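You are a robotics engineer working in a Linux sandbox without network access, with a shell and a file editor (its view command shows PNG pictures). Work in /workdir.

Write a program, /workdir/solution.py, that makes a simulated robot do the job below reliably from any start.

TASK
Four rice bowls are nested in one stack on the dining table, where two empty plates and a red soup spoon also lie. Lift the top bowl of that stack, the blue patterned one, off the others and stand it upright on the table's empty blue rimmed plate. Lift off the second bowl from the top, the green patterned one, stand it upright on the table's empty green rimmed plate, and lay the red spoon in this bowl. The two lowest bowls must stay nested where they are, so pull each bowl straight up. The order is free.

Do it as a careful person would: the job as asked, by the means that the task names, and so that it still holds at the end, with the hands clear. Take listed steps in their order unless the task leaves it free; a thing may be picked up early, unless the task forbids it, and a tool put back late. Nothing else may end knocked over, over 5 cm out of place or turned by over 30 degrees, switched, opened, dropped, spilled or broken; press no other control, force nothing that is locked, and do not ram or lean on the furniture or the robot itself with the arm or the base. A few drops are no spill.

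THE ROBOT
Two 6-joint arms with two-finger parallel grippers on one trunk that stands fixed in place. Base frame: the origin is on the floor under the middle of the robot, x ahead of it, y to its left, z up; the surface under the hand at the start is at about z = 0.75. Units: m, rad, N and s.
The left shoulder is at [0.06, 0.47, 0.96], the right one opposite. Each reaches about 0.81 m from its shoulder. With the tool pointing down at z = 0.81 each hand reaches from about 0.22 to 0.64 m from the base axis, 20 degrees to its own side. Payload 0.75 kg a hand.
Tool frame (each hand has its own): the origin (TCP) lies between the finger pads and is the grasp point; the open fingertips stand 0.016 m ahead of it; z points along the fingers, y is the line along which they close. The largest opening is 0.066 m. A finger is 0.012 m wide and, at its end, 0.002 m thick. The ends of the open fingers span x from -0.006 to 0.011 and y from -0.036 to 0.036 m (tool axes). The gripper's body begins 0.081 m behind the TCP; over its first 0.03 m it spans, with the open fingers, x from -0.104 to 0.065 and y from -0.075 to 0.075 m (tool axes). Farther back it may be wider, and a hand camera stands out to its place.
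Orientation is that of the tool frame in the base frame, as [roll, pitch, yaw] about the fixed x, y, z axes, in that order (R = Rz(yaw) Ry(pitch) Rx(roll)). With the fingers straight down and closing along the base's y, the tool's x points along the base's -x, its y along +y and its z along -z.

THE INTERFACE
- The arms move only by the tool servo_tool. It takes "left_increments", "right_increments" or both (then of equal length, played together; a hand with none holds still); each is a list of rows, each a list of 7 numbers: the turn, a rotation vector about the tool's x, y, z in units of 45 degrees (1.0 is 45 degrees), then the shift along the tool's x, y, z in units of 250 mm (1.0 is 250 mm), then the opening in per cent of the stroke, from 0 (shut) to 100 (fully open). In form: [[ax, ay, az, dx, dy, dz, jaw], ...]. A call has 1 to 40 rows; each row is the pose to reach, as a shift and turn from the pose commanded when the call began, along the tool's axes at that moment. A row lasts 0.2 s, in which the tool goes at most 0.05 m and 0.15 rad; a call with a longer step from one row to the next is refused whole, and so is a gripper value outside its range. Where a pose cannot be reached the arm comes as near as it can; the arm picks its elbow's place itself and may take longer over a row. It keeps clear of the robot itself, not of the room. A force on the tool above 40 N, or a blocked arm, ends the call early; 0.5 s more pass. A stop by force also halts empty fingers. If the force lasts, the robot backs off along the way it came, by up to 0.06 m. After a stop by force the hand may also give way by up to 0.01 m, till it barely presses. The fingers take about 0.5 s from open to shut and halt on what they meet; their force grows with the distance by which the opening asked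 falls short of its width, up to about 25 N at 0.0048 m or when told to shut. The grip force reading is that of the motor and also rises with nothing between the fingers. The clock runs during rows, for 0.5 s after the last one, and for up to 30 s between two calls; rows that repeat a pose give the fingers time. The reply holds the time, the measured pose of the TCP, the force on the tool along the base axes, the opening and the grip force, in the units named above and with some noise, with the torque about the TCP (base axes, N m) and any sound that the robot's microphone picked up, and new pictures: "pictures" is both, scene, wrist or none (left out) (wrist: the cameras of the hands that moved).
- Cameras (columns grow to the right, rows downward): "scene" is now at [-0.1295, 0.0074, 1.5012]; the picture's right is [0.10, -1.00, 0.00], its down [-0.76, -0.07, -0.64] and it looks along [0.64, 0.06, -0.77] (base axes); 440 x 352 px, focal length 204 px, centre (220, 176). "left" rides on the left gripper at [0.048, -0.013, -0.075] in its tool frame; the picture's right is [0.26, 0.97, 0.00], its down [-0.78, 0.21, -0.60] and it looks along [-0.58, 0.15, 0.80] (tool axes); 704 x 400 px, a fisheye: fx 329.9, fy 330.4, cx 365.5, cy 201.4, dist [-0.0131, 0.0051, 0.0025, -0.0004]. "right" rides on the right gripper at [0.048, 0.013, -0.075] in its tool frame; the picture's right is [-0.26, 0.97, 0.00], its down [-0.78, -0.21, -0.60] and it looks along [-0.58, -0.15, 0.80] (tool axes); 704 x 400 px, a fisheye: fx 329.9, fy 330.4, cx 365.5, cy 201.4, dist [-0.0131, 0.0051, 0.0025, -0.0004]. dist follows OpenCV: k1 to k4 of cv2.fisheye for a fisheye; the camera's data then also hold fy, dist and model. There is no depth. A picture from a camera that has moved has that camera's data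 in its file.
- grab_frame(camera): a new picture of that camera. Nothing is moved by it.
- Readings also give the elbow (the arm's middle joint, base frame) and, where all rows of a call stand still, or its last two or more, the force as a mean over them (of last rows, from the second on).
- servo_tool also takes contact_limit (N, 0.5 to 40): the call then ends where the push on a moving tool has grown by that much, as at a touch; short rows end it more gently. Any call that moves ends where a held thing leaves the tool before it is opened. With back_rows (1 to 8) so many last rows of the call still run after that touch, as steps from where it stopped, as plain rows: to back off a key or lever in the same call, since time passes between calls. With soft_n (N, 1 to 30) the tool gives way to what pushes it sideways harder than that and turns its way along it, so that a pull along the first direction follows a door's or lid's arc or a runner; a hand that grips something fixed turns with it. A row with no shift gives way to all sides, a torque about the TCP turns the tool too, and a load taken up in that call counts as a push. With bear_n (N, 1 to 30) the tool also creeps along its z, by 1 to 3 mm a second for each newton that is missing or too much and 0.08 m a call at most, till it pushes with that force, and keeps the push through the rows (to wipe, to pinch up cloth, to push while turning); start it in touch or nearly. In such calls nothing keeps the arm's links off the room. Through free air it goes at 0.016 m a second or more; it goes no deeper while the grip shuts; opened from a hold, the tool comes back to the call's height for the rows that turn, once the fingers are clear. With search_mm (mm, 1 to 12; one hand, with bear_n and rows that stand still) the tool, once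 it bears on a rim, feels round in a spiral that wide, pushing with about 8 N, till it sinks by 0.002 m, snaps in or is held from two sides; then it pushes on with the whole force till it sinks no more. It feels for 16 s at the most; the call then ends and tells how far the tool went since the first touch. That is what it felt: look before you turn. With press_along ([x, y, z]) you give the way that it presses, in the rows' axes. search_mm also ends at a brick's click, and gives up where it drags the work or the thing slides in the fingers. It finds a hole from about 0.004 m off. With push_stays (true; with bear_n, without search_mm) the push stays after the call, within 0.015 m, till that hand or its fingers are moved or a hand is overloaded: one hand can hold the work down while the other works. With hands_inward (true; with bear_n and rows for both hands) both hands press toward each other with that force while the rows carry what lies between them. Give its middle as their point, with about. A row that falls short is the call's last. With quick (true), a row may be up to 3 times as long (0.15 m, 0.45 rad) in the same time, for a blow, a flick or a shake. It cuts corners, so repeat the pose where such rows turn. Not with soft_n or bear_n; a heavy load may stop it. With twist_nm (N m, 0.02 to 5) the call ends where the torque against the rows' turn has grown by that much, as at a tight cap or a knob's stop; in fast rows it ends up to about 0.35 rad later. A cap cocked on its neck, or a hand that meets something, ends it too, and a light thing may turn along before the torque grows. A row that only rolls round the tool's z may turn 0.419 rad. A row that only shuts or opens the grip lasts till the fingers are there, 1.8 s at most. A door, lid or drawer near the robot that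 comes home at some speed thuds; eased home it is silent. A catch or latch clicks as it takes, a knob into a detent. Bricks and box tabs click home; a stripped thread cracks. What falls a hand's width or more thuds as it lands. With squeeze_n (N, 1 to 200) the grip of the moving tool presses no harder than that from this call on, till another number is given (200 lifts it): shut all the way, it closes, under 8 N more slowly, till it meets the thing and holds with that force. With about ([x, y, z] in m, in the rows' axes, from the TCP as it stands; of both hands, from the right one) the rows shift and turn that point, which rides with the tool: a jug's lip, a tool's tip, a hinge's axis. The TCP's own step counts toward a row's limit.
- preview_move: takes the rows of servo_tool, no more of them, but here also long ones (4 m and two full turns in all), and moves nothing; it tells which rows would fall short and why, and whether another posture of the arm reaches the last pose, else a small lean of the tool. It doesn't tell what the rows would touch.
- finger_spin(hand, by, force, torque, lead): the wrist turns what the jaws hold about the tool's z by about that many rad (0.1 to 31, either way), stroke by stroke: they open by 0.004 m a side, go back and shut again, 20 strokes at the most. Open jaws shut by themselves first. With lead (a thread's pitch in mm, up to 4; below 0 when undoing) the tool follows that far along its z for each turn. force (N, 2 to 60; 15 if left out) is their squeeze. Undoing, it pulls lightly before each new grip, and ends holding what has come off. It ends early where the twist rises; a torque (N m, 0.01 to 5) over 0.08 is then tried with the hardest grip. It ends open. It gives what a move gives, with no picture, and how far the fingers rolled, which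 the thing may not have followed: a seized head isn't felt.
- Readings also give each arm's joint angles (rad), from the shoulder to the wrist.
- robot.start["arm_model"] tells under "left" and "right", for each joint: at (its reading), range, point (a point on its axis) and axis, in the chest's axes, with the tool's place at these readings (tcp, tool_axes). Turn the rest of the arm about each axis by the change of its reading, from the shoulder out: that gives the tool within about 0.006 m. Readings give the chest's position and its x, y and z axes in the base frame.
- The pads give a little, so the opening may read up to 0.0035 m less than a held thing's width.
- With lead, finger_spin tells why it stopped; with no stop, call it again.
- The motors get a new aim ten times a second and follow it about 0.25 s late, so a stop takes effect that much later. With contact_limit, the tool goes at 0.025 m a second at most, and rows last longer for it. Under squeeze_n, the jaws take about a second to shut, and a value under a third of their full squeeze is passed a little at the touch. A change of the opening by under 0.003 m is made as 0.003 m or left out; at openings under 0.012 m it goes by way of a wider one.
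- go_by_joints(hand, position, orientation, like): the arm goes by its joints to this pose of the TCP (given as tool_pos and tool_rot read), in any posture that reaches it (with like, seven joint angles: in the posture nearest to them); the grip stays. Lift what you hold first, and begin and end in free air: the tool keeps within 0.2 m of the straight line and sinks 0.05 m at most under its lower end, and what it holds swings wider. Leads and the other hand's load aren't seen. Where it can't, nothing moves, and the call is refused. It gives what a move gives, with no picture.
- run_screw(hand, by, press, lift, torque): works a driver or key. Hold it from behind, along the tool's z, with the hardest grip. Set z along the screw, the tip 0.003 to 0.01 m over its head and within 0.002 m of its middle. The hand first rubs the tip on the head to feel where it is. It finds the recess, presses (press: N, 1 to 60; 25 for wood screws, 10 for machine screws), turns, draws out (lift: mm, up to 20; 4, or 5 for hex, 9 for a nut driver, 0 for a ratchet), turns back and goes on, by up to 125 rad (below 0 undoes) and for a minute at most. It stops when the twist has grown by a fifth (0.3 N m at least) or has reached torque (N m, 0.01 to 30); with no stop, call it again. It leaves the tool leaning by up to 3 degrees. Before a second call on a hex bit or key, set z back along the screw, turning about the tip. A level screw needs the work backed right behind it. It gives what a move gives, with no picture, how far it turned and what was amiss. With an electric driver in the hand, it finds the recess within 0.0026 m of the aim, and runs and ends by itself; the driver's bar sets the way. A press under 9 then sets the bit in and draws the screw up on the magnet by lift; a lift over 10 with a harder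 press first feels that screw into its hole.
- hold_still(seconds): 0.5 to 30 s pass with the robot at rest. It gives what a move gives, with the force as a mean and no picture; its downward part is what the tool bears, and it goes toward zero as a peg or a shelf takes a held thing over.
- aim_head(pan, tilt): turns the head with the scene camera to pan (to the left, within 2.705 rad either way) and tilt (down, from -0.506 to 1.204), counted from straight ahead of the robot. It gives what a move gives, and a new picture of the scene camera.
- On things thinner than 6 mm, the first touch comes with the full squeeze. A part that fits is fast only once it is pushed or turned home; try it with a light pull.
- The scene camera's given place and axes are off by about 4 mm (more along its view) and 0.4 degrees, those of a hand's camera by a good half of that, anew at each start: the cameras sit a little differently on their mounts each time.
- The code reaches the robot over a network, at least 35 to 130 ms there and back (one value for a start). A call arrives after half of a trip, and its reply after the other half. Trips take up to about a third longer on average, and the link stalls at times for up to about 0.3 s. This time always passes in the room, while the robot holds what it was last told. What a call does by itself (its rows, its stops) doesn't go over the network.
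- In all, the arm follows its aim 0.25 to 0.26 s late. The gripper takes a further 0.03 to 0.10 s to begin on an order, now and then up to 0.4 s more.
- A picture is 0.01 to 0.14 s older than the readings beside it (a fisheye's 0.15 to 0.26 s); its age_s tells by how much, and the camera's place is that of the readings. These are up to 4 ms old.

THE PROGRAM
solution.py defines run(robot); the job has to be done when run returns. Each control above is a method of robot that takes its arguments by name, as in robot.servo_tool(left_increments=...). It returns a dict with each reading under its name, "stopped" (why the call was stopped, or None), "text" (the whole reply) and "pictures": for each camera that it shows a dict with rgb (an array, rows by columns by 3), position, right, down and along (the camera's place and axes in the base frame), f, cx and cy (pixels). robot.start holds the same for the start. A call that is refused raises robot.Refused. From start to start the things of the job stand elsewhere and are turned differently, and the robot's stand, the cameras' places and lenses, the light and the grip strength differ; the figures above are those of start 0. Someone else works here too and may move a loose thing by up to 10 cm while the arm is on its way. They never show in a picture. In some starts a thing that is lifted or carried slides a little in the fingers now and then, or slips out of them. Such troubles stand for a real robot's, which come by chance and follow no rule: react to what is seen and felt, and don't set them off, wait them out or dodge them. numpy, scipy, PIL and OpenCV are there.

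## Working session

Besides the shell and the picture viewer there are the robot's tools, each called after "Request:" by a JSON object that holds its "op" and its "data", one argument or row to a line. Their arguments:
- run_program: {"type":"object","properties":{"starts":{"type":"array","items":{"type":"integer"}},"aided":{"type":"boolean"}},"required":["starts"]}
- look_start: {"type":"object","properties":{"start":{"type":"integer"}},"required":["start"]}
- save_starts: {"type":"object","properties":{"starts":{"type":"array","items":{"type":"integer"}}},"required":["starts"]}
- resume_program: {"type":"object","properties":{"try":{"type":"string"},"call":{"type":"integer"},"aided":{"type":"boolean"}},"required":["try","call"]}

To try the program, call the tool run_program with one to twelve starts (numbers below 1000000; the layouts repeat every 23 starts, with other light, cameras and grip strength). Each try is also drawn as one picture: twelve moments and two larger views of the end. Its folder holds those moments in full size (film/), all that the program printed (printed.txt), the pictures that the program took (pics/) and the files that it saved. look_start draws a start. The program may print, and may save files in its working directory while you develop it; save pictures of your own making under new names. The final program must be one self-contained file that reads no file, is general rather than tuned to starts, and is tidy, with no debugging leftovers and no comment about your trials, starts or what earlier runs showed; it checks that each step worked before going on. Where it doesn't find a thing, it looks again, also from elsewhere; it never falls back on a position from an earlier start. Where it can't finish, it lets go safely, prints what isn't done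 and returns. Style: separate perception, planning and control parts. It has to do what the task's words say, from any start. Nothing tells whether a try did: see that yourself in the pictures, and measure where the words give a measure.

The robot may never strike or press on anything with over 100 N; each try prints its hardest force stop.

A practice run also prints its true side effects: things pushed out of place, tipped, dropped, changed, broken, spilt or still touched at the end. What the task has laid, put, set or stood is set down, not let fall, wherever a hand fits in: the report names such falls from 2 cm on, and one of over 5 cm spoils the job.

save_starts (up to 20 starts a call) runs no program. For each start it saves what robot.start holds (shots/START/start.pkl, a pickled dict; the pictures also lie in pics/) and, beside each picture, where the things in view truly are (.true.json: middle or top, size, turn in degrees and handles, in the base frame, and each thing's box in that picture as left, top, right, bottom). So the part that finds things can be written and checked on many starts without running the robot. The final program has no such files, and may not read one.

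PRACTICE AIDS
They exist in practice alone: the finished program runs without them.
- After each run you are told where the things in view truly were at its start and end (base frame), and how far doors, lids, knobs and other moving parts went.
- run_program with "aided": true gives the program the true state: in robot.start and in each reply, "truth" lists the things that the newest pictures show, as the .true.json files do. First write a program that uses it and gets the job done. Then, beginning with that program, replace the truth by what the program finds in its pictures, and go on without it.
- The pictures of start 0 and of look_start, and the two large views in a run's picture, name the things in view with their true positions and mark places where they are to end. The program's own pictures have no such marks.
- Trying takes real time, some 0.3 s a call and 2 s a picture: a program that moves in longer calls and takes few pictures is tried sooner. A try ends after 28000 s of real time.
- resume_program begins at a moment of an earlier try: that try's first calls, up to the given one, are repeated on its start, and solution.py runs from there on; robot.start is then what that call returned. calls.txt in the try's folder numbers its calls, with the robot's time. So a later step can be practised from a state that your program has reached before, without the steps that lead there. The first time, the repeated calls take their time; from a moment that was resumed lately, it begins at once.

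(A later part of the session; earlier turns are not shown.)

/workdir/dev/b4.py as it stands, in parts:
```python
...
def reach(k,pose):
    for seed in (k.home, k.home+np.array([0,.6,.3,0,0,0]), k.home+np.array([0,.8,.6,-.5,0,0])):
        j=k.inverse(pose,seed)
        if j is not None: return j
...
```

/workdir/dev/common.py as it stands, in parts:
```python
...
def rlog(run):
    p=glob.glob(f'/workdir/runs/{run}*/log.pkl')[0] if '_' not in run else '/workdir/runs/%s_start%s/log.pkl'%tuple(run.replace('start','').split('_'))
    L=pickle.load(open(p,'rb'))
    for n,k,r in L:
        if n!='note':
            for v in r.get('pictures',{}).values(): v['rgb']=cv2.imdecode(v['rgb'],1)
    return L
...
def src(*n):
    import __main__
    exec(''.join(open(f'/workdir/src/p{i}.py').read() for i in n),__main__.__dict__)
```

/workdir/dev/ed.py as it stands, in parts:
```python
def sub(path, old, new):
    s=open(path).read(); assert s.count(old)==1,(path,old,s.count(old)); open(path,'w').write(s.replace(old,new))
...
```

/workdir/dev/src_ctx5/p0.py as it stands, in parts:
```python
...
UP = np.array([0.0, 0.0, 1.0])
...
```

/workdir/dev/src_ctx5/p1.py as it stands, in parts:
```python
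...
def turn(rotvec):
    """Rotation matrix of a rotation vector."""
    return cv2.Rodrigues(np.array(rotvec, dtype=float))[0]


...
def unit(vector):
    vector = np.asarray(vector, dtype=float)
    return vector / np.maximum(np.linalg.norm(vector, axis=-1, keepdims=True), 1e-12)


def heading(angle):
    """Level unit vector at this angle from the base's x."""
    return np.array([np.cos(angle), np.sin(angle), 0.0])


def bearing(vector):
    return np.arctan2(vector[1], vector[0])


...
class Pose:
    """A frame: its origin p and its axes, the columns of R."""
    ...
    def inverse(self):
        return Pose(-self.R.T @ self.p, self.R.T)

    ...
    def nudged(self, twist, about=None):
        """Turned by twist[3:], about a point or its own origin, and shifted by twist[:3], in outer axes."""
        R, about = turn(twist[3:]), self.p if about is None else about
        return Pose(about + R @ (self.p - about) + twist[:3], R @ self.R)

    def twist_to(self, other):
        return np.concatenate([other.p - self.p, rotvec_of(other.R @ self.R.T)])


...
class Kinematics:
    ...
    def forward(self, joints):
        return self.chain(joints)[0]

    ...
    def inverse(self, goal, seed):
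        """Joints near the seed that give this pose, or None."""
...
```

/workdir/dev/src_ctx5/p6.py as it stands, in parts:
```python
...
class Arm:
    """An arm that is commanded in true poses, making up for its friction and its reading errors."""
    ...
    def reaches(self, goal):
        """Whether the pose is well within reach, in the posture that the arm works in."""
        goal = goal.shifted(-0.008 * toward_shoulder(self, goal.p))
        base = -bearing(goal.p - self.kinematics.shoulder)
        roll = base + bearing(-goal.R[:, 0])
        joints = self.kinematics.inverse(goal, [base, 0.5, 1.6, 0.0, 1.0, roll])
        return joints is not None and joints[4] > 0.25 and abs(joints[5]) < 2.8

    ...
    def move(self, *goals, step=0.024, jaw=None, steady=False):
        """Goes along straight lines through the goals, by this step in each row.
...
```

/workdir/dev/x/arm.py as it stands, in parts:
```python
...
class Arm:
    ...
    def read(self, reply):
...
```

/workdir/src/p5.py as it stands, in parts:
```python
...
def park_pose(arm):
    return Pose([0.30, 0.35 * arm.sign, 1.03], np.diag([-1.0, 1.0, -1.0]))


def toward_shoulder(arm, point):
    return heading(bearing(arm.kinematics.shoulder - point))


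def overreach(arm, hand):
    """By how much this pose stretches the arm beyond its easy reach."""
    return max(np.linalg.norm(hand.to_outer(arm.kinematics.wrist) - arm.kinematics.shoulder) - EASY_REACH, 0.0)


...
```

```bash
cd /workdir && cat src/p6.py src/p8.py
```

```text
# ======================================================================================
# Control: one arm
# ======================================================================================

class Failure(Exception):
    """A step cannot be done."""


class Slip(Failure):
    """The held thing has left the fingers."""


class Blocked(Failure):
    """The hand has met something on its way."""


class Arm:
    """An arm that is commanded in true poses, making up for its friction and its reading errors."""

    PLAY = np.array([2.0, 18.0, 9.0, 3.0, 5.0, 3.0]) * 1e-3  # how far each joint trails its aim
    EMPTY = 0.001  # shut jaws that are no wider than this hold nothing

    def __init__(self, robot, side):
        self.robot, self.side = robot, side
        self.sign = 1 if side == "left" else -1
        self.kinematics = Kinematics(robot.start, side)
        self.offset = np.zeros(6)  # true joint angles less the read ones
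        self.doubt = np.diag(np.radians([1.0, 1.0, 1.2, 2.0, 2.0, 2.5]) ** 2)
        self.lead = np.zeros(6)
        self.jaw = MAX_OPENING
        self.load = None  # the held thing, with its pose in the tool frame
        self.taken_at = None  # the tool's pose when it took that thing
        self.oriented = False
        self._read(robot.start)
        self.aim = self.joints
        self.told_seat = self.reading.inverse() @ told_camera(robot.start["pictures"][side])
        self.seat = self.told_seat  # the camera's pose in the tool frame

    @property
    def pose(self):
        return self.kinematics.forward(self.joints + self.offset)

    def _read(self, reply):
        self.joints = np.array(reply[self.side + "_joint angles"])[self.kinematics.moving]
        self.opening = reply[self.side + "_opening"]
        rotation = Rotation.from_euler("xyz", reply[self.side + "_tool_rot"]).as_matrix()
        self._read_tool(Pose(reply[self.side + "_tool_pos"], rotation))

    def _read_tool(self, tool):
        self.reading = tool
        joints = self.kinematics.inverse(tool, self.joints)
        self.joints = self.joints if joints is None else joints

    # ---- camera ----

    def _picture(self):
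        """A new picture; its camera's told place is also the newest reading of the arm."""
        picture = self.robot.grab_frame(camera=self.side)["pictures"][self.side]
        self._read_tool(told_camera(picture) @ self.told_seat.inverse())
        return picture

    def calibrate_camera(self, picture=None):
        """Finds the camera's seat from the open fingers; tells how well their outline fitted."""
        picture = picture or self._picture()
        self.seat, quality = locate_hand_camera(picture, self.told_seat, self.opening)
        return quality

    def shot(self):
        picture = self._picture()
        return Shot(picture, self.pose @ self.seat).hide_robot()

    def camera_at(self, error):
        offset = self.offset + np.linalg.cholesky(self.doubt) @ error
        return self.kinematics.forward(self.joints + offset) @ self.seat

    def learn(self, sighting):
        root = np.linalg.cholesky(self.doubt)
        self.offset = self.offset + root @ sighting.camera_error
        self.doubt = root @ sighting.camera_doubt @ root.T
        self.oriented = True

    def _forget(self, degrees):
        """The reading errors change with posture and load."""
        self.doubt = self.doubt + np.eye(6) * np.radians(degrees) ** 2

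    # ---- motion ----

    def reaches(self, goal):
        """Whether the pose is well within reach, in the posture that the arm works in."""
        goal = goal.shifted(-0.008 * toward_shoulder(self, goal.p))
        base = -bearing(goal.p - self.kinematics.shoulder)
        roll = base + bearing(-goal.R[:, 0])
        joints = self.kinematics.inverse(goal, [base, 0.5, 1.6, 0.0, 1.0, roll])
        return joints is not None and joints[4] > 0.25 and abs(joints[5]) < 2.8

    def trace(self, goals, step=0.024):
        """True joint angles along straight lines through the goals, or None if they are out of reach."""
        path, pose = [self.joints + self.offset], self.pose
        for goal in goals:
            twist = pose.twist_to(goal)
            length = max(np.linalg.norm(twist[:3]), np.linalg.norm(twist[3:]) / 3.5)
            for part in np.linspace(0, 1, int(length / step) + 2)[1:]:
                path.append(self.kinematics.inverse(pose.nudged(part * twist), path[-1]))
                if path[-1] is None:
                    return None
            pose = goal

    def move(self, *goals, step=0.024, jaw=None, steady=False):
        """Goes along straight lines through the goals, by this step in each row.

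        A joint that turns back is led by its play. With steady, the leads stay as they are, which
        is more exact for going on in the same direction.
        """
        path = self.trace(goals, step)
        if path is None:
            raise Failure(f"the {self.side} arm cannot reach {np.round(goals[-1].p, 2)}")
        sag = self.aim - self.joints - self.lead
        lead, aims = self.lead, [self.aim]
        for joints, change in zip(path[1:], np.diff(path, axis=0)):
            if not steady:
                lead = np.clip(lead + 10 * change, -self.PLAY, self.PLAY)
            aim = joints - self.offset + sag + lead
            aims += list(np.linspace(aims[-1], aim, self._rows_between(aims[-1], aim) + 1)[1:])
        self.jaw = self.jaw if jaw is None else jaw
        before = self.joints
        stopped = self._play(aims[1:] + aims[-1:])
        self._forget(0.1 + 0.6 * np.abs(self.joints - before).max())
        sliding = ((self.joints - before) * np.sign(lead) > 0.002) & (np.abs(lead) >= self.PLAY)
        remaining = np.clip(self.aim - sag - self.joints, -self.PLAY, self.PLAY)
        self.lead = remaining if stopped else np.where(sliding, lead, remaining)
        self._check(stopped)

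    def _rows_between(self, aim, following):
        twist = self.kinematics.forward(aim).twist_to(self.kinematics.forward(following))
        return int(max(np.linalg.norm(twist[:3]) / 0.04, np.linalg.norm(twist[3:]) / 0.12)) + 1

    def _play(self, aims):
        """Sends the aims as rows; returns why they were cut short, if they were."""
        for first in range(0, len(aims), 40):
            origin, rows = self.kinematics.forward(self.aim).inverse(), []
            for aim in aims[first:first + 40]:
                change = origin @ self.kinematics.forward(aim)
                row = [*rotvec_of(change.R) / (np.pi / 4), *change.p / 0.25, 100 * self.jaw / MAX_OPENING]
                rows.append([float(value) for value in row])
            try:
                reply = self.robot.servo_tool(**{self.side + "_increments": rows})
            except self.robot.Refused as refusal:
                raise Failure(f"the {self.side} arm refused a move: {refusal}") from refusal
            self._read(reply)
            self.aim = self.joints if reply["stopped"] else aim
            if reply["stopped"]:
                return reply["stopped"]
        return None

    def _check(self, stopped):
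        if self.load is not None and self.opening < self.EMPTY:
            self.load = None
            raise Slip(f"the {self.side} hand lost its hold")
        if stopped:
            raise Blocked(f"the {self.side} arm was stopped: {stopped}")

    def settle(self, goal, step, tolerance):
        """Goes on to the goal in the same direction, and again while it stays short of it."""
        for _ in range(3):
            self.move(goal, step=step, steady=True)
            if (goal.p - self.pose.p) @ goal.R[:, 2] < tolerance:
                return

    def rise(self, z, step=0.024):
        """Up to this height, or as far toward it as the arm reaches."""
        for height in np.arange(z - self.pose.p[2], 0.003, -0.01):
            goal = eased(self, self.pose.shifted(height * UP))
            if self.trace([goal], step) is not None:
                return self.move(goal, step=step)

    def set_jaw(self, opening):
        self.jaw = opening
        self._check(self._play([self.aim] * 3))

    def take(self, load):
        self.load, self.taken_at = load, self.pose
        self._forget(0.4)

    def release(self, opening):
        self.load = None
        self.set_jaw(opening)
        self._forget(0.4)


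# ======================================================================================
# The job
# ======================================================================================

GOALS = {"blue": "the blue bowl upright on the blue rimmed plate",
         "green": "the green bowl upright on the green rimmed plate",
         "spoon": "the red spoon in the green bowl",
         "cover": "the bowl that was lifted aside nested in the stack again"}


class Job:
    def __init__(self, robot):
        self.place = Workplace(robot)
        self.stack, self.plates, self.bowls = None, {}, {}
        self.to_do = {"blue", "green", "spoon"}

    def arm_for(self, dish):
        return self.place.left if dish.top[1] > self.stack.top[1] else self.place.right

    def find_dishes(self):
        """Finds the stack and the stove, and returns the plates round the stack."""
        for shot in self.place.scene_shots():
            stacks = find_dishes(shot, Dish.bowls((0, 0), BOWL_COUNT))
            plates = find_dishes(shot, Dish.plate((0, 0)), stacks[:1])
            if stacks:
                plates = [plate for plate in plates if level_distance(plate.top, stacks[0].top) < 0.36]
                if len(plates) >= 2:
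                    self.stack = stacks[0]
                    self.place.dishes = [self.stack] + plates
                    stove = find_stove(shot, self.place.dishes)
                    self.place.stoves = [stove] if stove else []
                    return plates
        raise Failure("the stack and the two plates are not to be seen")

    def read_plates(self, plates):
        """Tells the plates apart by the colour of their rims."""
        for plate in sorted(plates, key=lambda plate: -plate.top[1]):
            arm, others = self.arm_for(plate), [dish for dish in self.place.dishes if dish is not plate]
            for height in (0.15, 0.12):
                shot = self.place.approach(arm, plate, lambda: top_view(arm, plate), (height,))
                colour = plate_colour(shot, plate, others)
                note('plate', colour)  #D
                if colour:
                    self.plates[colour] = plate
                    break
        if len(self.plates) < 2:
            raise Failure("there is no blue rimmed and green rimmed plate to be seen")

    def read_stack(self):
        """The bowls' colours from the top down, read from the side."""
        first = self.arm_for(self.plates["blue"])
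        for arm in (first, self.place.other(first)):
            self.place.approach(arm, self.stack, lambda: side_view(arm, self.stack), (0.11,))
            arm.move(side_view(arm, self.stack), step=0.012)
            shot = arm.shot()
            colours = band_colours(shot, self.stack)
            note('bands', colours, shot=(shot.camera.p, shot.camera.R), top=self.stack.top)  #D
            arm.rise(self.stack.top[2] + 0.08)
            if None not in colours and colours.count("blue") == colours.count("green") == 1:
                return colours
        raise Failure("the bowls' colours cannot be told")

    def serve(self, colour, stack):
        """Stands this stack's top bowl on the plate of this colour."""
        plate = self.plates[colour]
        self.to_do.add(colour)
        self.bowls[colour] = self.place.move_bowl(self.arm_for(plate), stack, plate)
        self.to_do.discard(colour)

    def put_spoon(self, bowl, arm):
        """Lays the spoon in this bowl, with the hand that reaches both best; looks first with this one."""
        place, barred = self.place, []
        for _ in range(6):
            place.search_spoon(arm)
            plans = [(plan_spoon_grasp(each, place.spoon, bowl, place.dishes, place.stoves, barred), each)
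                     for each in (place.left, place.right)]
            plans = [(*plan, each) for plan, each in plans if plan]
            if not plans:
                raise Failure("no hand reaches both the spoon and the green bowl")
            cost, hand, held, arm = min(plans, key=lambda plan: plan[0])
            note('plan', arm.side, cost=round(cost, 2))  #D
            try:
                if not place.take_spoon(arm, hand, held):
                    continue
                place.lay_spoon(arm, bowl)
            except (Slip, Blocked) as trouble:
                print(f"Trouble: {trouble}; the spoon is looked for again.")
                if isinstance(trouble, Blocked):
                    barred.append(hand)
                place.let_go(arm)
                arm.rise(bowl.top[2] + 0.08)
            if place.holds_spoon(arm, bowl):
                return
        raise Failure("the spoon does not get into the green bowl")

    def try_spoon(self, bowl, arm):
        """The bowls are still to be served if the spoon fails."""
        try:
            self.put_spoon(bowl, arm)
            self.to_do.discard("spoon")
        except Failure as failure:
            print(f"Spoon: {failure}.")
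            self.place.withdraw()

    def do(self):
        place = self.place
        place.prepare()
        self.read_plates(self.find_dishes())
        colours = self.read_stack()
        order = "from the top the bowls are " + ", ".join(colours)
        if colours[0] != "blue":
            raise Failure(order + ": the blue one is not on top")
        self.serve("blue", self.stack)
        holder, server = self.arm_for(self.plates["blue"]), self.arm_for(self.plates["green"])
        covered = colours[1] != "green"
        if covered:
            if colours[2] != "green" or not MAY_LIFT_COVERING_BOWL:
                raise Failure(order + ": the green one is among the two lowest, which must stay nested")
            print(f"Note: {order}; the {colours[1]} one is lifted aside and then nested in the lowest one.")
            self.to_do.add("cover")
            place.move_bowl(holder, self.stack, self.bowls["blue"])
        self.stack.handled_at = (PINCH_BEARING + 0.15) * server.sign
        self.try_spoon(self.stack, holder)
        self.serve("green", self.stack)
        if not place.holds_spoon(server, self.bowls["green"]):
            self.to_do.add("spoon")
            self.try_spoon(self.bowls["green"], server)
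        if covered:
            place.move_bowl(holder, self.bowls["blue"], self.stack)
            self.to_do.discard("cover")
            if not place.rests_on(holder, self.bowls["blue"], self.plates["blue"]):
                self.serve("blue", self.bowls["blue"])


def run(robot):
    job = Job(robot)
    try:
        job.do()
    except (Failure, robot.Refused) as failure:
        print(f"Stopped: {failure}.")
    job.place.withdraw()
    for goal in sorted(job.to_do):
        print(f"Not done: {GOALS[goal]}.")
```

```bash
cd /workdir && cat src/p7.py
```

```text
# ======================================================================================
# Control: looking, taking and setting down
# ======================================================================================

ONE_WALL = 0.0045  # jaws that stay wider than this may hold two bowls' walls


class Workplace:
    """The robot at the table: what it knows of the things, and the skills that handle them."""

    def __init__(self, robot):
        self.robot = robot
        self.left, self.right = Arm(robot, "left"), Arm(robot, "right")
        self.dishes, self.spoon = [], None
        self.stoves = []  # one, if it has been seen

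    def other(self, arm):
        return self.left if arm is self.right else self.right

    # ---- looking ----

    def prepare(self):
        """Takes both hands out of the head's view and calibrates their cameras."""
        for arm in (self.left, self.right):
            quality = arm.calibrate_camera(self.robot.start["pictures"][arm.side])
            self.park(arm)
            if quality < 0.75:
                arm.calibrate_camera()

    def park(self, arm):
        if level_distance(arm.pose.p, park_pose(arm).p) > 0.03:
            arm.rise(TRAVEL_Z)
            arm.move(park_pose(arm))

    def scene_shots(self):
        """Pictures from the head, each with another aim."""
        for pan, tilt in ((0.0, 0.9), (0.25, 1.05), (-0.25, 0.8)):
            yield Shot(self.robot.aim_head(pan=pan, tilt=tilt)["pictures"]["scene"]).hide_robot()

    def look(self, arm):
        """Corrects the arm's errors and the dishes' places by a new picture of the hand's camera."""
        shot, screens = arm.shot(), []
        if isinstance(arm.load, Dish):
            screens.append(arm.load.at(arm.pose @ arm.load.pose))
        elif isinstance(arm.load, Spoon):
            shot.hide(shot.redness > 20)
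        reaches = NEAR_REACHES if arm.oriented else WIDE_REACHES
        seen = follow_dishes(shot, self.dishes, arm.camera_at, reaches, screens)
        before = arm.pose  #D
        if any(map(seen.shows, self.dishes)):
            arm.learn(seen)
            shot.camera = arm.pose @ arm.seat
        note('look', arm.side, d=before.twist_to(arm.pose), sup=[(seen.support[d], seen.expected[d]) for d in self.dishes], pos=[d.top for d in self.dishes], offset=arm.offset, doubt=arm.doubt, ok=True, shot=(shot.camera.p, shot.camera.R), hand=(arm.pose.p, arm.pose.R), dishes=[(d.pose.p, d.pose.R, d.rims) for d in self.dishes + screens])  #D
        return shot, seen

    def look_for(self, arm, dish, may_hide=False):
        """A new picture if it shows the dish, or, with may_hide, could not have shown it."""
        shot, seen = self.look(arm)
        return shot if seen.vouches(dish) or (may_hide and seen.allows(dish)) else None

    def look_for_spoon(self, arm):
        """Tells whether a new picture shows the spoon on the table, and notes where it lies."""
        shot, _ = self.look(arm)
        screens = [dish for dish in self.dishes if dish.body]
        found = find_spoon(shot, arm.camera_at, screens, self.spoon)
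        before = arm.pose  #D
        if found:
            self.spoon, seen = found
            arm.learn(seen)
        note('spoon', q=find_spoon.all, kind=type(self.spoon).__name__[0] if found else None, p=self.spoon.pose.p if found else 0, yaw=round(np.degrees(bearing(self.spoon.pose.R[:, 0]))) if found else 0, err=arm.pose.p - before.p)  #D
        return found is not None

    def search(self, arm, dish):
        """Looks for a dish that is not where it was: from higher up, then from the head."""
        note('search')  #D
        arm.rise(TRAVEL_Z + 0.03)
        if self.look_for(arm, dish):
            return
        for shot in self.scene_shots():
            if follow_dishes(shot, self.dishes, lambda _: shot.camera, SCENE_REACHES).vouches(dish):
                return
            self.park(arm)
        raise Failure("a dish is no longer to be seen")

    def approach(self, arm, dish, goal, heights, jaw=None, may_hide=False):
        """Comes down over goal(), which follows the dish, and looks from each of these heights.

        Begins anew from the top wherever the dish turns out to be elsewhere. Returns the last picture.
        """
        def waypoint(stage):
            pose = goal().shifted(heights[stage] * UP)
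            return pose if stage else eased(arm, pose)

        self.park(self.other(arm))
        for _ in range(5):
            for stage in range(len(heights)):
                arm.move(waypoint(stage), step=0.012 if stage else 0.024, jaw=jaw)
                shot = self.look_for(arm, dish, may_hide or stage > 0)
                if not shot:
                    self.search(arm, dish)
                    break
                if level_distance(arm.pose.p, waypoint(stage).p) > (0.01 if stage else 0.03):
                    arm.rise(waypoint(0).p[2])
                    break
            else:
                return shot
        raise Failure("the hand does not get over the dish")

    def let_go(self, arm):
        """Frees the hand; what it still holds goes back to the place where it was taken."""
        if arm.load is not None:
            over = eased(arm, arm.taken_at.shifted(0.08 * UP))
            arm.rise(over.p[2])
            arm.move(over)
            arm.move(arm.taken_at, step=0.006)
        if arm.jaw < RIM_OPENING:
            arm.release(RIM_OPENING)
        arm.rise(min(arm.pose.p[2] + 0.06, TRAVEL_Z), step=0.012)

    def withdraw(self):
        """Takes both hands away, empty, as far as that can be done."""
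        for arm, step in itertools.product((self.left, self.right), (self.let_go, self.park)):
            try:
                step(arm)
            except Failure as failure:
                print(f"While withdrawing: {failure}.")

    # ---- bowls ----

    def pinch_rim(self, arm, stack):
        """Shuts the fingers on the wall of the top bowl, and of that one alone."""
        def goal():
            return rim_pinch(stack, side, arm.sign, depth)

        side, depth = PINCH_BEARING * arm.sign, PINCH_DEPTH
        for attempt in range(7):
            self.approach(arm, stack, goal, (0.09, 0.04, 0.016), jaw=RIM_OPENING)
            arm.move(goal().shifted(0.004 * UP), step=0.004, steady=True)
            if not self.look_for(arm, stack):
                continue
            for _ in range(3):  # the joints stick and then slide on, so each step is aimed short
                arm.move(goal().shifted(0.3 * (arm.pose.p[2] - goal().p[2]) * UP), step=0.002, steady=True)
                error = arm.pose.p - goal().p
                if error[2] < 0.0015:
                    break
            note('pinch', err=error)  #D
            if -0.0025 < error[2] < 0.002 and np.linalg.norm(error[:2]) < 0.004:
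                arm.set_jaw(0.012)
                arm.set_jaw(0.0)
                note('shut', err=arm.pose.p - goal().p, opening=arm.opening)  #D
                if arm.EMPTY < arm.opening < ONE_WALL:
                    return
                depth += 0.001 if arm.opening < arm.EMPTY else -0.0007
                side += 0.3 * arm.sign * (attempt % 2)
                arm.set_jaw(RIM_OPENING)
            arm.rise(arm.pose.p[2] + 0.03, step=0.012)
        raise Failure("the fingers do not get hold of one bowl's rim")

    def drop_top(self, stack):
        """Strikes the top bowl of this stack from what is known."""
        stack.recount(-1)
        if not stack.rims:
            self.dishes.remove(stack)

    def lift_bowl(self, arm, stack):
        """Takes the top bowl and begins to pull it straight up."""
        self.pinch_rim(arm, stack)
        pose = stack.pose @ Pose((len(stack.rims) - 1) * BOWL_PITCH * UP)
        arm.take(Dish.bowls((0, 0)).at(arm.pose.inverse() @ pose))
        self.drop_top(stack)
        arm.move(arm.pose.shifted(0.02 * UP), step=0.004)

    def set_bowl(self, arm, base):
        """Carries the held bowl low to this plate or bowl and lets go there; returns the bowls it tops."""
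        def goal():
            return setting_pose(arm.load.pose, base, upright)

        for _ in range(5):
            plan = plan_carrying(arm, base, self.dishes)
            if plan is None:
                raise Failure("the hand does not reach the bowl's place")
            upright, way = plan
            note('carry', yaw=round(np.degrees(bearing(upright[:, 0]))))  #D
            arm.move(way[0], *way)
            if not self.look_for(arm, base, may_hide=True):
                self.search(arm, base)
            elif level_distance(arm.pose.p, goal().p) < 0.015:
                break
        else:
            raise Failure("the bowl does not get over its place")
        arm.move(goal().shifted(0.012 * UP), step=0.012)
        arm.move(goal().shifted(-0.001 * UP), step=0.003, steady=True)
        note('set', err=arm.pose.p - goal().p)  #D
        arm.shot()  #D
        arm.release(0.012)
        arm.set_jaw(RIM_OPENING)
        arm.rise(arm.pose.p[2] + 0.05, step=0.012)
        if base.body:
            base.recount(+1)
            return base
        bowls = Dish.bowls(base.pose.p, 1, seat_on(base)[2])
        bowls.under = base
        self.dishes.append(bowls)
        return bowls

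    def rests_on(self, arm, bowls, base):
        """Whether the top one of these bowls is seen upright in the middle of the base."""
        self.park(self.other(arm))
        arm.rise(bowls.top[2] + 0.06)
        for height in (0.09, 0.07, 0.12):
            arm.move(eased(arm, slanting_view(arm, bowls).shifted(height * UP)), jaw=MAX_OPENING)
            seen = self.look(arm)[1]
            note('rests', sup=(seen.support[bowls], seen.expected[bowls]), err=bowls.top - base.top)  #D
            if seen.shows(bowls):
                return level_distance(bowls.top, base.top) < 0.018
        return False

    def move_bowl(self, arm, stack, base):
        """Moves the stack's top bowl onto the base, also if it slips; returns the bowls that it tops."""
        for attempt in range(7):
            try:
                if attempt == 0:
                    self.lift_bowl(arm, stack)
                else:
                    self.retrieve_bowl(arm, stack.pose.p, base.pose.p)
                bowls = self.set_bowl(arm, base)
            except Slip as slip:
                print(f"Trouble: {slip}; the bowl is looked for and taken again.")
                continue
            if self.rests_on(arm, bowls, base):
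                return bowls
            self.drop_top(bowls)
        raise Failure("the bowl does not get onto its place")

    # ---- a bowl that has fallen ----

    def look_at_plates(self, arm, *strays):
        """Corrects the arm by the plates and these stray bowls; a stray one may hide the other bowls."""
        shot = arm.shot()
        things = [dish for dish in self.dishes if not dish.body] + list(strays)
        seen = Sighting(shot, things, arm.camera_at, NEAR_REACHES,
                        screens=[dish for dish in self.dishes if dish.body])
        before = arm.pose  #D
        if any(map(seen.shows, things)):
            arm.learn(seen)
            shot.camera = arm.pose @ arm.seat
        for bowl in filter(seen.shows, strays):
            bowl.pose = seen.pose[bowl]
        note('survey', arm.side, d=before.twist_to(arm.pose), sup=[(seen.support[d], seen.expected[d]) for d in things], shot=(shot.camera.p, shot.camera.R))  #D
        return shot

    def survey(self, last, near):
        """Pictures of this place from several sides, by both hands; this one looks last."""
        shots = []
        for arm in (last, self.other(last)):
            arm.set_jaw(RIM_OPENING)
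        for arm in (self.other(last), last):
            self.park(self.other(arm))
            for view in survey_views(arm, near):
                arm.rise(TRAVEL_Z)
                arm.move(view, jaw=MAX_OPENING)
                shots.append(self.look_at_plates(arm))
        return shots

    def retrieve_bowl(self, arm, start, end):
        """Finds the bowl that was lost between these places and takes it, however it lies.

        If only the other hand reaches its wall, that hand first nests it in the nearest bowls.
        """
        helper = self.other(arm)
        for part in (0.5, 1.0, 0.0, 0.6):
            place = start + part * (end - start)
            bowl = find_fallen_bowl(self.survey(arm, place), place, self.dishes)
            if bowl is None:
                continue
            stack = nested_in(bowl, self.dishes)
            note('fallen', p=bowl.top, tilt=round(np.degrees(bowl.tilt)), nested=stack is not None)  #D
            if stack is not None:
                stack.recount(+1)
            elif self.lift_loose_bowl(arm, bowl):
                return
            elif bowl.tilt > 0.2 and self.lift_loose_bowl(helper, bowl):
                stacks = [dish for dish in self.dishes if dish.body]
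                stack = self.set_bowl(helper, min(stacks, key=lambda dish: level_distance(dish.top, helper.pose.p)))
            if stack is not None:
                self.lift_bowl(arm, stack)
                return
        raise Failure("the bowl that slipped is not found or not got hold of")

    def lift_loose_bowl(self, arm, bowl):
        """Takes a bowl that lies anyhow and turns it upright in the air; False if it is out of reach."""
        plan = plan_loose_pinch(arm, bowl, self.dishes + self.stoves)
        if plan is None:
            return False
        hand, held, way = plan
        grasp = bowl.pose.inverse() @ hand
        self.park(self.other(arm))
        for distance, step in ((0.07, 0.024), (0.035, 0.012)):
            arm.move(backed_off(hand, distance), step=step, jaw=LOOSE_OPENING)
            self.look_at_plates(arm, bowl)
            hand = bowl.pose @ grasp
        arm.settle(hand, 0.006, 0.003)
        for opening in (0.03, 0.012, 0.0):
            arm.set_jaw(opening)
        note('loose shut', arm=arm.side, err=hand.to_inner(arm.pose.p), opening=arm.opening, off=round(np.degrees(np.linalg.norm(rotvec_of((grasp @ held).R)))))  #D
        if not arm.EMPTY < arm.opening < 2 * ONE_WALL:
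            arm.set_jaw(LOOSE_OPENING)
            arm.move(backed_off(hand, 0.06), step=0.012)
            raise Slip("the fingers missed the bowl's wall")
        arm.take(bowl.at(held.shifted(-hand.to_inner(arm.pose.p) * [1.0, 0.0, 1.0])))
        arm.move(arm.pose.shifted(0.015 * UP), step=0.004)
        arm.move(*way, step=0.018)
        return True

    # ---- the spoon ----

    def search_spoon(self, first):
        """Looks for the spoon from where this hand is, and then from over each dish with either hand."""
        if self.look_for_spoon(first):
            return
        for arm, dish in itertools.product((first, self.other(first)), self.dishes):
            goal = top_view(arm, dish).shifted((TRAVEL_Z - dish.top[2]) * UP)
            if dish.under is None and arm.reaches(goal):
                self.park(self.other(arm))
                arm.rise(TRAVEL_Z - 0.04)
                arm.move(goal, jaw=MAX_OPENING)
                if self.look_for_spoon(arm):
                    return
        raise Failure("the red spoon is not to be seen")

    def take_spoon(self, arm, hand, held):
        """Takes the spoon by this planned grasp; tells whether it was still there and is held."""
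        grasp = self.spoon.pose.inverse() @ hand
        self.park(self.other(arm))
        arm.rise(TRAVEL_Z - 0.04)
        for distance, step, slack, jaw in ((0.14, 0.024, 0.022, 0.05), (0.07, 0.014, 0.014, 0.04),
                                           (0.03, 0.01, 0.01, SPOON_OPENING)):
            before = self.spoon.pose
            arm.move(backed_off(before @ grasp, distance), step=step, jaw=jaw)
            found = self.look_for_spoon(arm)
            change = before.twist_to(self.spoon.pose)
            if not found or np.linalg.norm(change[:3]) > slack or abs(change[5]) > 0.2:
                arm.move(backed_off(arm.pose, 0.14 - distance))
                return False
        hand = self.spoon.pose @ grasp
        arm.move(backed_off(hand, 0.012), step=0.005, steady=True)
        arm.settle(hand, 0.004, 0.003)
        note('spoon at', err=hand.to_inner(arm.pose.p))  #D
        arm.set_jaw(0.02)
        arm.set_jaw(0.0)
        note('spoon shut', err=hand.to_inner(arm.pose.p), opening=arm.opening)  #D
        if arm.opening > arm.EMPTY:
            arm.take(held)
        else:
            arm.set_jaw(SPOON_OPENING)
        arm.move(backed_off(arm.pose, 0.03), step=0.008)
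        arm.move(backed_off(hand, 0.1))
        return arm.load is not None

    def lay_spoon(self, arm, bowl):
        """Brings the held spoon head down into the bowl and lets go of it just over its rest."""
        hand = plan_laying(arm, arm.pose, arm.load, bowl, self.dishes + self.stoves)
        if hand is None:
            raise Failure("the spoon cannot be brought to the bowl")
        offset = hand.p - bowl.top
        self.approach(arm, bowl, lambda: Pose(bowl.top + offset, hand.R), (0.07, 0.035), may_hide=True)
        hand = Pose(bowl.top + offset, hand.R)
        arm.settle(hand, 0.006, 0.003)
        note('lay', err=arm.pose.p - hand.p)  #D
        arm.shot()  #D
        arm.release(0.024)
        arm.move(backed_off(hand, 0.03), step=0.01)
        arm.rise(bowl.top[2] + 0.08)

    def holds_spoon(self, arm, bowl):
        shot = self.approach(arm, bowl, lambda: slanting_view(arm, bowl), (0.12,), jaw=MAX_OPENING)
        note('red area', area=round(red_area_in(shot, bowl) * 1e6))  #D
        return red_area_in(shot, bowl) > 0.0003
```

```bash
cd /workdir && cp -r src dev/src_ctx6 && cat dev/ed.py dev/common.py dev/rec.py && python3 - <<'EOF'
exec(open('dev/ed.py').read())
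import re
s=open('src/p6.py').read()
a=s.index('    def trace(self'); b=s.index('    def move(self')
new='''    def _line(self, joints, pose, twist, step, roll=0.0):
        """Joint angles along this twist from the pose, with a further roll of the tool, or None."""
        angle = np.linalg.norm(twist[3:] + roll * pose.R[:, 2])
        line = []
        for part in np.linspace(0, 1, int(max(np.linalg.norm(twist[:3]), angle / 3.5) / step) + 2)[1:]:
            joints = self.kinematics.inverse(pose.nudged(part * twist) @ Pose(R=turn(part * roll * UP)), joints)
            if joints is None:
                return None
            line.append(joints)
        return line

    def trace(self, goals, step=0.024):
        """True joint angles along straight lines through the goals, or None if they are out of reach.

        A wide turn that would run into the wrist's stop is made the other way round.
        """
        path, pose = [self.joints + self.offset], self.pose
        for goal in goals:
            twist = pose.twist_to(goal)
            line = self._line(path[-1], pose, twist, step)
            if line is None and np.linalg.norm(twist[3:]) > 0.6:
                line = self._line(path[-1], pose, twist, step, roll=np.copysign(2 * np.pi, path[-1][5]))
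            if line is None:
                return None
            path, pose = path + line, goal
        return np.array(path)

'''
open('src/p6.py','w').write(s[:a]+new+s[b:])
EOF
cat dev/b16.py | head -40
```

```text
def sub(path, old, new):
    s=open(path).read(); assert s.count(old)==1,(path,old,s.count(old)); open(path,'w').write(s.replace(old,new))
def between(path, a, b, new):
    s=open(path).read(); i=s.index(a); j=s.index(b,i) if b else len(s); open(path,'w').write(s[:i]+new+s[j:])
import pickle, json, numpy as np, cv2
def load(s):
    return pickle.load(open(f'/workdir/shots/{s}/start.pkl','rb'))
def truth(s):
    T={}
    for c in ['scene','left','right']:
        for t in json.load(open(f'/workdir/shots/{s}/pics/000_{c}.true.json'))['things']:
            T.setdefault(t['name'],t)
    return T
def log(run):
    return pickle.load(open(f'/workdir/runs/{run}/log.pkl','rb'))
def sheet(ims,cols,name='v.png',scale=1.0,labels=None):
    ims=[np.ascontiguousarray(i) for i in ims]
    if scale!=1: ims=[cv2.resize(i,None,fx=scale,fy=scale,interpolation=cv2.INTER_AREA if scale<1 else cv2.INTER_CUBIC) for i in ims]
    H=max(i.shape[0] for i in ims); W=max(i.shape[1] for i in ims)
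    ims=[cv2.copyMakeBorder(i,0,H-i.shape[0],0,W-i.shape[1],0) for i in ims]
    if labels:
        for i,l in zip(ims,labels): cv2.putText(i,str(l),(4,14),0,0.5,(0,0,0),3); cv2.putText(i,str(l),(4,14),0,0.5,(255,255,0),1)
    while len(ims)%cols: ims.append(np.zeros_like(ims[0]))
    M=np.vstack([np.hstack(ims[i:i+cols]) for i in range(0,len(ims),cols)])
    cv2.imwrite('/workdir/dev/'+name,M[...,::-1])
import glob
def rlog(run):
    p=glob.glob(f'/workdir/runs/{run}*/log.pkl')[0] if '_' not in run else '/workdir/runs/%s_start%s/log.pkl'%tuple(run.replace('start','').split('_'))
    L=pickle.load(open(p,'rb'))
    for n,k,r in L:
        if n!='note':
            for v in r.get('pictures',{}).values(): v['rgb']=cv2.imdecode(v['rgb'],1)
    return L
np.set_printoptions(precision=1,suppress=True,linewidth=180)
def src(*n):
    import __main__
    exec(''.join(open(f'/workdir/src/p{i}.py').read() for i in n),__main__.__dict__)


# ---- development recorder (not part of the final program) ----
import pickle as _pickle, traceback as _tb
_LOG = []
def note(*a, **k):
    _LOG.append(('note', a, k))
class _Rec:
    def __init__(s, robot):
        s._r = robot; s.start = robot.start; s.Refused = robot.Refused; _LOG.append(('start', {}, s._pack(robot.start)))
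    def _pack(s, r):
        r = dict(r); r['pictures'] = {k: {**v, 'rgb': cv2.imencode('.png', np.asarray(v['rgb']))[1]} for k, v in (r.get('pictures') or {}).items()}
        return r
    def __getattr__(s, name):
        def call(**k):
            try: r = getattr(s._r, name)(**k)
            except s.Refused as e:
                _LOG.append((name, k, {'refused': str(e)})); raise
            _LOG.append((name, k, s._pack(r))); return r
        return call
_run = run
def run(robot):
    try: _run(_Rec(robot))
    except Exception: print(_tb.format_exc()[-900:])
    finally: _pickle.dump(_LOG, open('log.pkl', 'wb'))
from b9 import *
import b9,__main__
rng=np.random.default_rng(int(sys.argv[1])); n=0; bad=0
while n<60:
    s=int(rng.integers(23)); spoon,c,stack,D,S=scene(s)
    a=rng.uniform(0,6.3); spoon=spoon.at(spoon.pose.shifted(rng.uniform(.05,.1)*heading(a)))
    P=spoon.pose.to_outer(spoon.contour()); P[:,2]=.76
    if min(np.hypot(*(P-d.top)[:,:2].T).min()-d.radius for d in D)<.012 or clearance(P,S)<.01: continue
    n+=1; S2=scene(s,rng.normal(-.002,.004))[4]; r=tell(spoon,stack,D,S2)
    if r[0]=='N' or float(r.split()[1][1:])>1.8:
        print(s,np.round((spoon.pose.p[:2]-c[:2])*1e3),round(np.degrees(bearing(spoon.pose.R[:,0]))),'stove gap %.0f'%(1e3*clearance(P,S)),r,flush=True)
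```

```bash
cd /workdir/dev && cat > t1.py <<'EOF'
from common import *
src(0,1,2,3,4,5,6)
np.set_printoptions(precision=2,suppress=True,linewidth=180)
L=rlog('034_22')
class R: pass
r=R(); r.start=L[0][2]
def note(*a,**k): pass
arm=Arm(r,'right')
arm.joints=np.array([0.843,0.595,1.089,-0.18,1.197,-2.258])
print(arm.pose.p, arm.pose.R)
P=arm.trace([park_pose(arm)])
print(None if P is None else P[::4])
for j in P[::4]:
    q=arm.kinematics.forward(j); print(q.p,q.R[:,2])
# random pairs of poses that `reaches` accepts
rng=np.random.default_rng(0); bad=n=0
for side in ('left','right'):
  arm=Arm(r,side); k=0
  while k<150:
    ps=[]
    while len(ps)<2:
        p=np.array([rng.uniform(.3,.5),rng.uniform(-.15,.25)*arm.sign,rng.uniform(.88,.95)])
        lean=rng.uniform(0,.7); o=bearing(toward_shoulder(arm,p))+rng.uniform(-1,1)
        z=-np.cos(lean)*UP-np.sin(lean)*heading(o); y=unit(np.cross(z,heading(rng.uniform(0,6.3))))
        g=Pose(p,np.column_stack([np.cross(y,z),y,z]))
        if arm.reaches(g): ps.append(g)
    g=ps[0]; base=-bearing(g.p-arm.kinematics.shoulder)
    j=arm.kinematics.inverse(g,[base,.5,1.6,0,1,base+bearing(-g.R[:,0])])
    if j is None: continue
    arm.joints=j; k+=1
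    for goal in (ps[1],park_pose(arm)):
        n+=1
        if arm.trace([goal]) is None: bad+=1; print(side,j,goal.p,goal.R[:,2],'over %.3f %.3f'%(overreach(arm,g),overreach(arm,goal)))
print(bad,n)
EOF
OMP_NUM_THREADS=1 python3 t1.py
```

```text
[ 0.46 -0.07  0.95] [[ 0.96  0.01  0.3 ]
 [-0.01 -1.    0.08]
 [ 0.3  -0.08 -0.95]]
NoneTraceback (most recent call last):
  File "/workdir/dev/t1.py", line 13, in <module>
    for j in P[::4]:
             ~^^^^^
TypeError: 'NoneType' object is not subscriptable
```

```bash
cd /workdir/dev && cat > t2.py <<'EOF'
from common import *
src(0,1,2,3,4,5,6)
np.set_printoptions(precision=2,suppress=True,linewidth=180)
L=rlog('034_22')
class R: pass
r=R(); r.start=L[0][2]
arm=Arm(r,'right')
print(arm.kinematics.limits.T)
arm.joints=np.array([0.843,0.595,1.089,-0.18,1.197,-2.258])
pose=arm.pose; tw=pose.twist_to(park_pose(arm)); print(tw)
for roll in (0,-2*np.pi):
    j=arm.joints
    for part in np.linspace(0,1,40)[1:]:
        g=pose.nudged(part*tw)@Pose(R=turn(part*roll*UP))
        j2=arm.kinematics.inverse(g,j)
        print(roll,round(part,2),j2,g.p,g.R[:,2],round(overreach(arm,g),3))
        if j2 is None: break
        j=j2
EOF
OMP_NUM_THREADS=1 python3 t2.py
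```

```text
[[-3.05 -1.82  0.03 -3.05 -1.83 -3.05]
 [ 3.05  1.22  3.11  3.05  2.2   3.05]]
[-0.16 -0.28  0.08 -0.47 -0.13  3.1 ]
0 0.03 [ 0.84  0.56  1.15 -0.17  1.17 -2.35] [ 0.46 -0.08  0.95] [ 0.29  0.09 -0.95] 0.0
0 0.05 [ 0.83  0.52  1.21 -0.15  1.14 -2.44] [ 0.45 -0.08  0.96] [ 0.29  0.11 -0.95] 0.0
0 0.08 [ 0.82  0.48  1.26 -0.14  1.12 -2.53] [ 0.45 -0.09  0.96] [ 0.28  0.12 -0.95] 0.0
0 0.1 [ 0.81  0.45  1.3  -0.13  1.1  -2.62] [ 0.45 -0.1   0.96] [ 0.28  0.13 -0.95] 0.0
0 0.13 [ 0.8   0.42  1.35 -0.11  1.09 -2.72] [ 0.44 -0.1   0.96] [ 0.27  0.14 -0.95] 0.0
0 0.15 [ 0.79  0.39  1.39 -0.09  1.07 -2.81] [ 0.44 -0.11  0.96] [ 0.26  0.15 -0.95] 0.0
0 0.18 [ 0.78  0.36  1.43 -0.07  1.06 -2.91] [ 0.43 -0.12  0.97] [ 0.25  0.16 -0.96] 0.0
0 0.21 [ 0.77  0.33  1.46 -0.06  1.06 -3.01] [ 0.43 -0.13  0.97] [ 0.24  0.16 -0.96] 0.0
0 0.23 None [ 0.42 -0.13  0.97] [ 0.23  0.17 -0.96] 0.0
-6.283185307179586 0.03 [ 0.84  0.56  1.15 -0.17  1.17 -2.51] [ 0.46 -0.08  0.95] [ 0.29  0.09 -0.95] 0.0
-6.283185307179586 0.05 [ 0.83  0.52  1.21 -0.15  1.14 -2.76] [ 0.45 -0.08  0.96] [ 0.29  0.11 -0.95] 0.0
-6.283185307179586 0.08 [ 0.82  0.48  1.26 -0.14  1.12 -3.01] [ 0.45 -0.09  0.96] [ 0.28  0.12 -0.95] 0.0
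-6.283185307179586 0.1 None [ 0.45 -0.1   0.96] [ 0.28  0.13 -0.95] 0.0
```

```bash
cd /workdir/dev && cat > t3.py <<'EOF'
from common import *
src(0,1,2,3,4,5,6)
np.set_printoptions(precision=2,suppress=True,linewidth=180)
L=rlog('034_22')
class R: pass
r=R(); r.start=L[0][2]
for side in ('left','right'):
    arm=Arm(r,side)
    print(side,arm.joints,'\n',arm.kinematics.axes,arm.kinematics.shoulder,bearing(arm.pose.p-arm.kinematics.shoulder), arm.kinematics.limits.T)
EOF
OMP_NUM_THREADS=1 python3 t3.py; grep -n "def reaches" -A8 src_ctx3/*.py src_ctx4/*.py src_ctx5/*.py | head -60
```

```text
left [0.94 0.48 1.11 0.   1.56 0.94] 
 [[ 0.    0.   -1.  ]
 [ 0.81  0.59  0.  ]
 [ 0.81  0.59  0.  ]
 [-0.59  0.81  0.02]
 [ 0.81  0.59  0.  ]
 [ 0.01 -0.01  1.  ]] [0.06 0.47 0.96] -0.9442135997984973 [[-3.05 -1.82  0.03 -3.05 -1.83 -3.05]
 [ 3.05  1.22  3.11  3.05  2.2   3.05]]
right [ 0.74  0.27  1.44 -0.    1.45  0.74] 
 [[ 0.    0.    1.  ]
 [-0.68  0.74  0.  ]
 [-0.68  0.74  0.  ]
 [ 0.73  0.67 -0.14]
 [-0.68  0.74 -0.  ]
 [-0.01 -0.01 -1.  ]] [ 0.06 -0.47  0.96] 0.7426446379060977 [[-3.05 -1.82  0.03 -3.05 -1.83 -3.05]
 [ 3.05  1.22  3.11  3.05  2.2   3.05]]
src_ctx3/p6.py:89:    def reaches(self, goal):
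src_ctx3/p6.py-90-        """Whether the pose is well within reach, in the posture that the arm works in."""
src_ctx3/p6.py-91-        goal = goal.shifted(-0.008 * toward_shoulder(self, goal.p))
src_ctx3/p6.py-92-        base = -bearing(goal.p - self.kinematics.shoulder)
src_ctx3/p6.py-93-        roll = base + bearing(-goal.R[:, 0])
src_ctx3/p6.py-94-        joints = self.kinematics.inverse(goal, [base, 0.5, 1.6, 0.0, 1.0, roll])
src_ctx3/p6.py-95-        return joints is not None and joints[4] > 0.25 and abs(joints[5]) < 2.8
src_ctx3/p6.py-96-
src_ctx3/p6.py-97-    def trace(self, goals, step=0.024):
--
src_ctx4/p6.py:90:    def reaches(self, goal):
src_ctx4/p6.py-91-        """Whether the pose is well within reach, in the posture that the arm works in."""
src_ctx4/p6.py-92-        goal = goal.shifted(-0.008 * toward_shoulder(self, goal.p))
src_ctx4/p6.py-93-        base = -bearing(goal.p - self.kinematics.shoulder)
src_ctx4/p6.py-94-        roll = base + bearing(-goal.R[:, 0])
src_ctx4/p6.py-95-        joints = self.kinematics.inverse(goal, [base, 0.5, 1.6, 0.0, 1.0, roll])
src_ctx4/p6.py-96-        return joints is not None and joints[4] > 0.25 and abs(joints[5]) < 2.8
src_ctx4/p6.py-97-
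src_ctx4/p6.py-98-    def trace(self, goals, step=0.024):
--
src_ctx5/p6.py:90:    def reaches(self, goal):
src_ctx5/p6.py-91-        """Whether the pose is well within reach, in the posture that the arm works in."""
src_ctx5/p6.py-92-        goal = goal.shifted(-0.008 * toward_shoulder(self, goal.p))
src_ctx5/p6.py-93-        base = -bearing(goal.p - self.kinematics.shoulder)
src_ctx5/p6.py-94-        roll = base + bearing(-goal.R[:, 0])
src_ctx5/p6.py-95-        joints = self.kinematics.inverse(goal, [base, 0.5, 1.6, 0.0, 1.0, roll])
src_ctx5/p6.py-96-        return joints is not None and joints[4] > 0.25 and abs(joints[5]) < 2.8
src_ctx5/p6.py-97-
src_ctx5/p6.py-98-    def trace(self, goals, step=0.024):
```

```bash
cd /workdir && python3 - <<'EOF'
exec(open('dev/ed.py').read())
sub('src/p6.py','''        joints = self.kinematics.inverse(goal, [base, 0.5, 1.6, 0.0, 1.0, roll])''','''        joints = self.kinematics.inverse(goal, [self.sign * base, 0.5, 1.6, 0.0, 1.0, self.sign * roll])''')
sub('src/p6.py','''                line = self._line(path[-1], pose, twist, step, roll=np.copysign(2 * np.pi, path[-1][5]))''','''                line = self._line(path[-1], pose, twist, step, 2 * np.pi * self.sign * np.sign(path[-1][5]))''')
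sub('dev/t1.py',"[base,.5,1.6,0,1,base+bearing(-g.R[:,0])]","[arm.sign*base,.5,1.6,0,1,arm.sign*(base+bearing(-g.R[:,0]))]")
EOF
cd dev; OMP_NUM_THREADS=1 python3 t1.py
```

```text
[ 0.46 -0.07  0.95] [[ 0.96  0.01  0.3 ]
 [-0.01 -1.    0.08]
 [ 0.3  -0.08 -0.95]]
[[ 0.84  0.59  1.09 -0.18  1.2  -2.26]
 [ 0.81  0.45  1.3  -0.13  1.1  -1.98]
 [ 0.77  0.33  1.46 -0.06  1.06 -1.72]
 [ 0.73  0.23  1.58  0.01  1.06 -1.47]
 [ 0.68  0.14  1.67  0.07  1.09 -1.21]
 [ 0.63  0.06  1.74  0.1   1.15 -0.94]
 [ 0.59 -0.01  1.79  0.11  1.22 -0.66]
 [ 0.55 -0.08  1.84  0.1   1.29 -0.37]
 [ 0.52 -0.15  1.89  0.08  1.36 -0.07]
 [ 0.49 -0.23  1.94  0.04  1.42  0.24]]
[ 0.46 -0.07  0.95] [ 0.3   0.08 -0.95]
[ 0.45 -0.1   0.96] [ 0.28  0.13 -0.95]
[ 0.43 -0.13  0.97] [ 0.24  0.16 -0.96]
[ 0.41 -0.16  0.98] [ 0.2   0.19 -0.96]
[ 0.4  -0.18  0.98] [ 0.15  0.2  -0.97]
[ 0.38 -0.21  0.99] [ 0.1   0.19 -0.98]
[ 0.36 -0.24  1.  ] [ 0.06  0.17 -0.98]
[ 0.35 -0.27  1.01] [ 0.02  0.13 -0.99]
[ 0.33 -0.3   1.02] [ 0.    0.09 -1.  ]
[ 0.31 -0.33  1.02] [-0.01  0.04 -1.  ]
0 600
```

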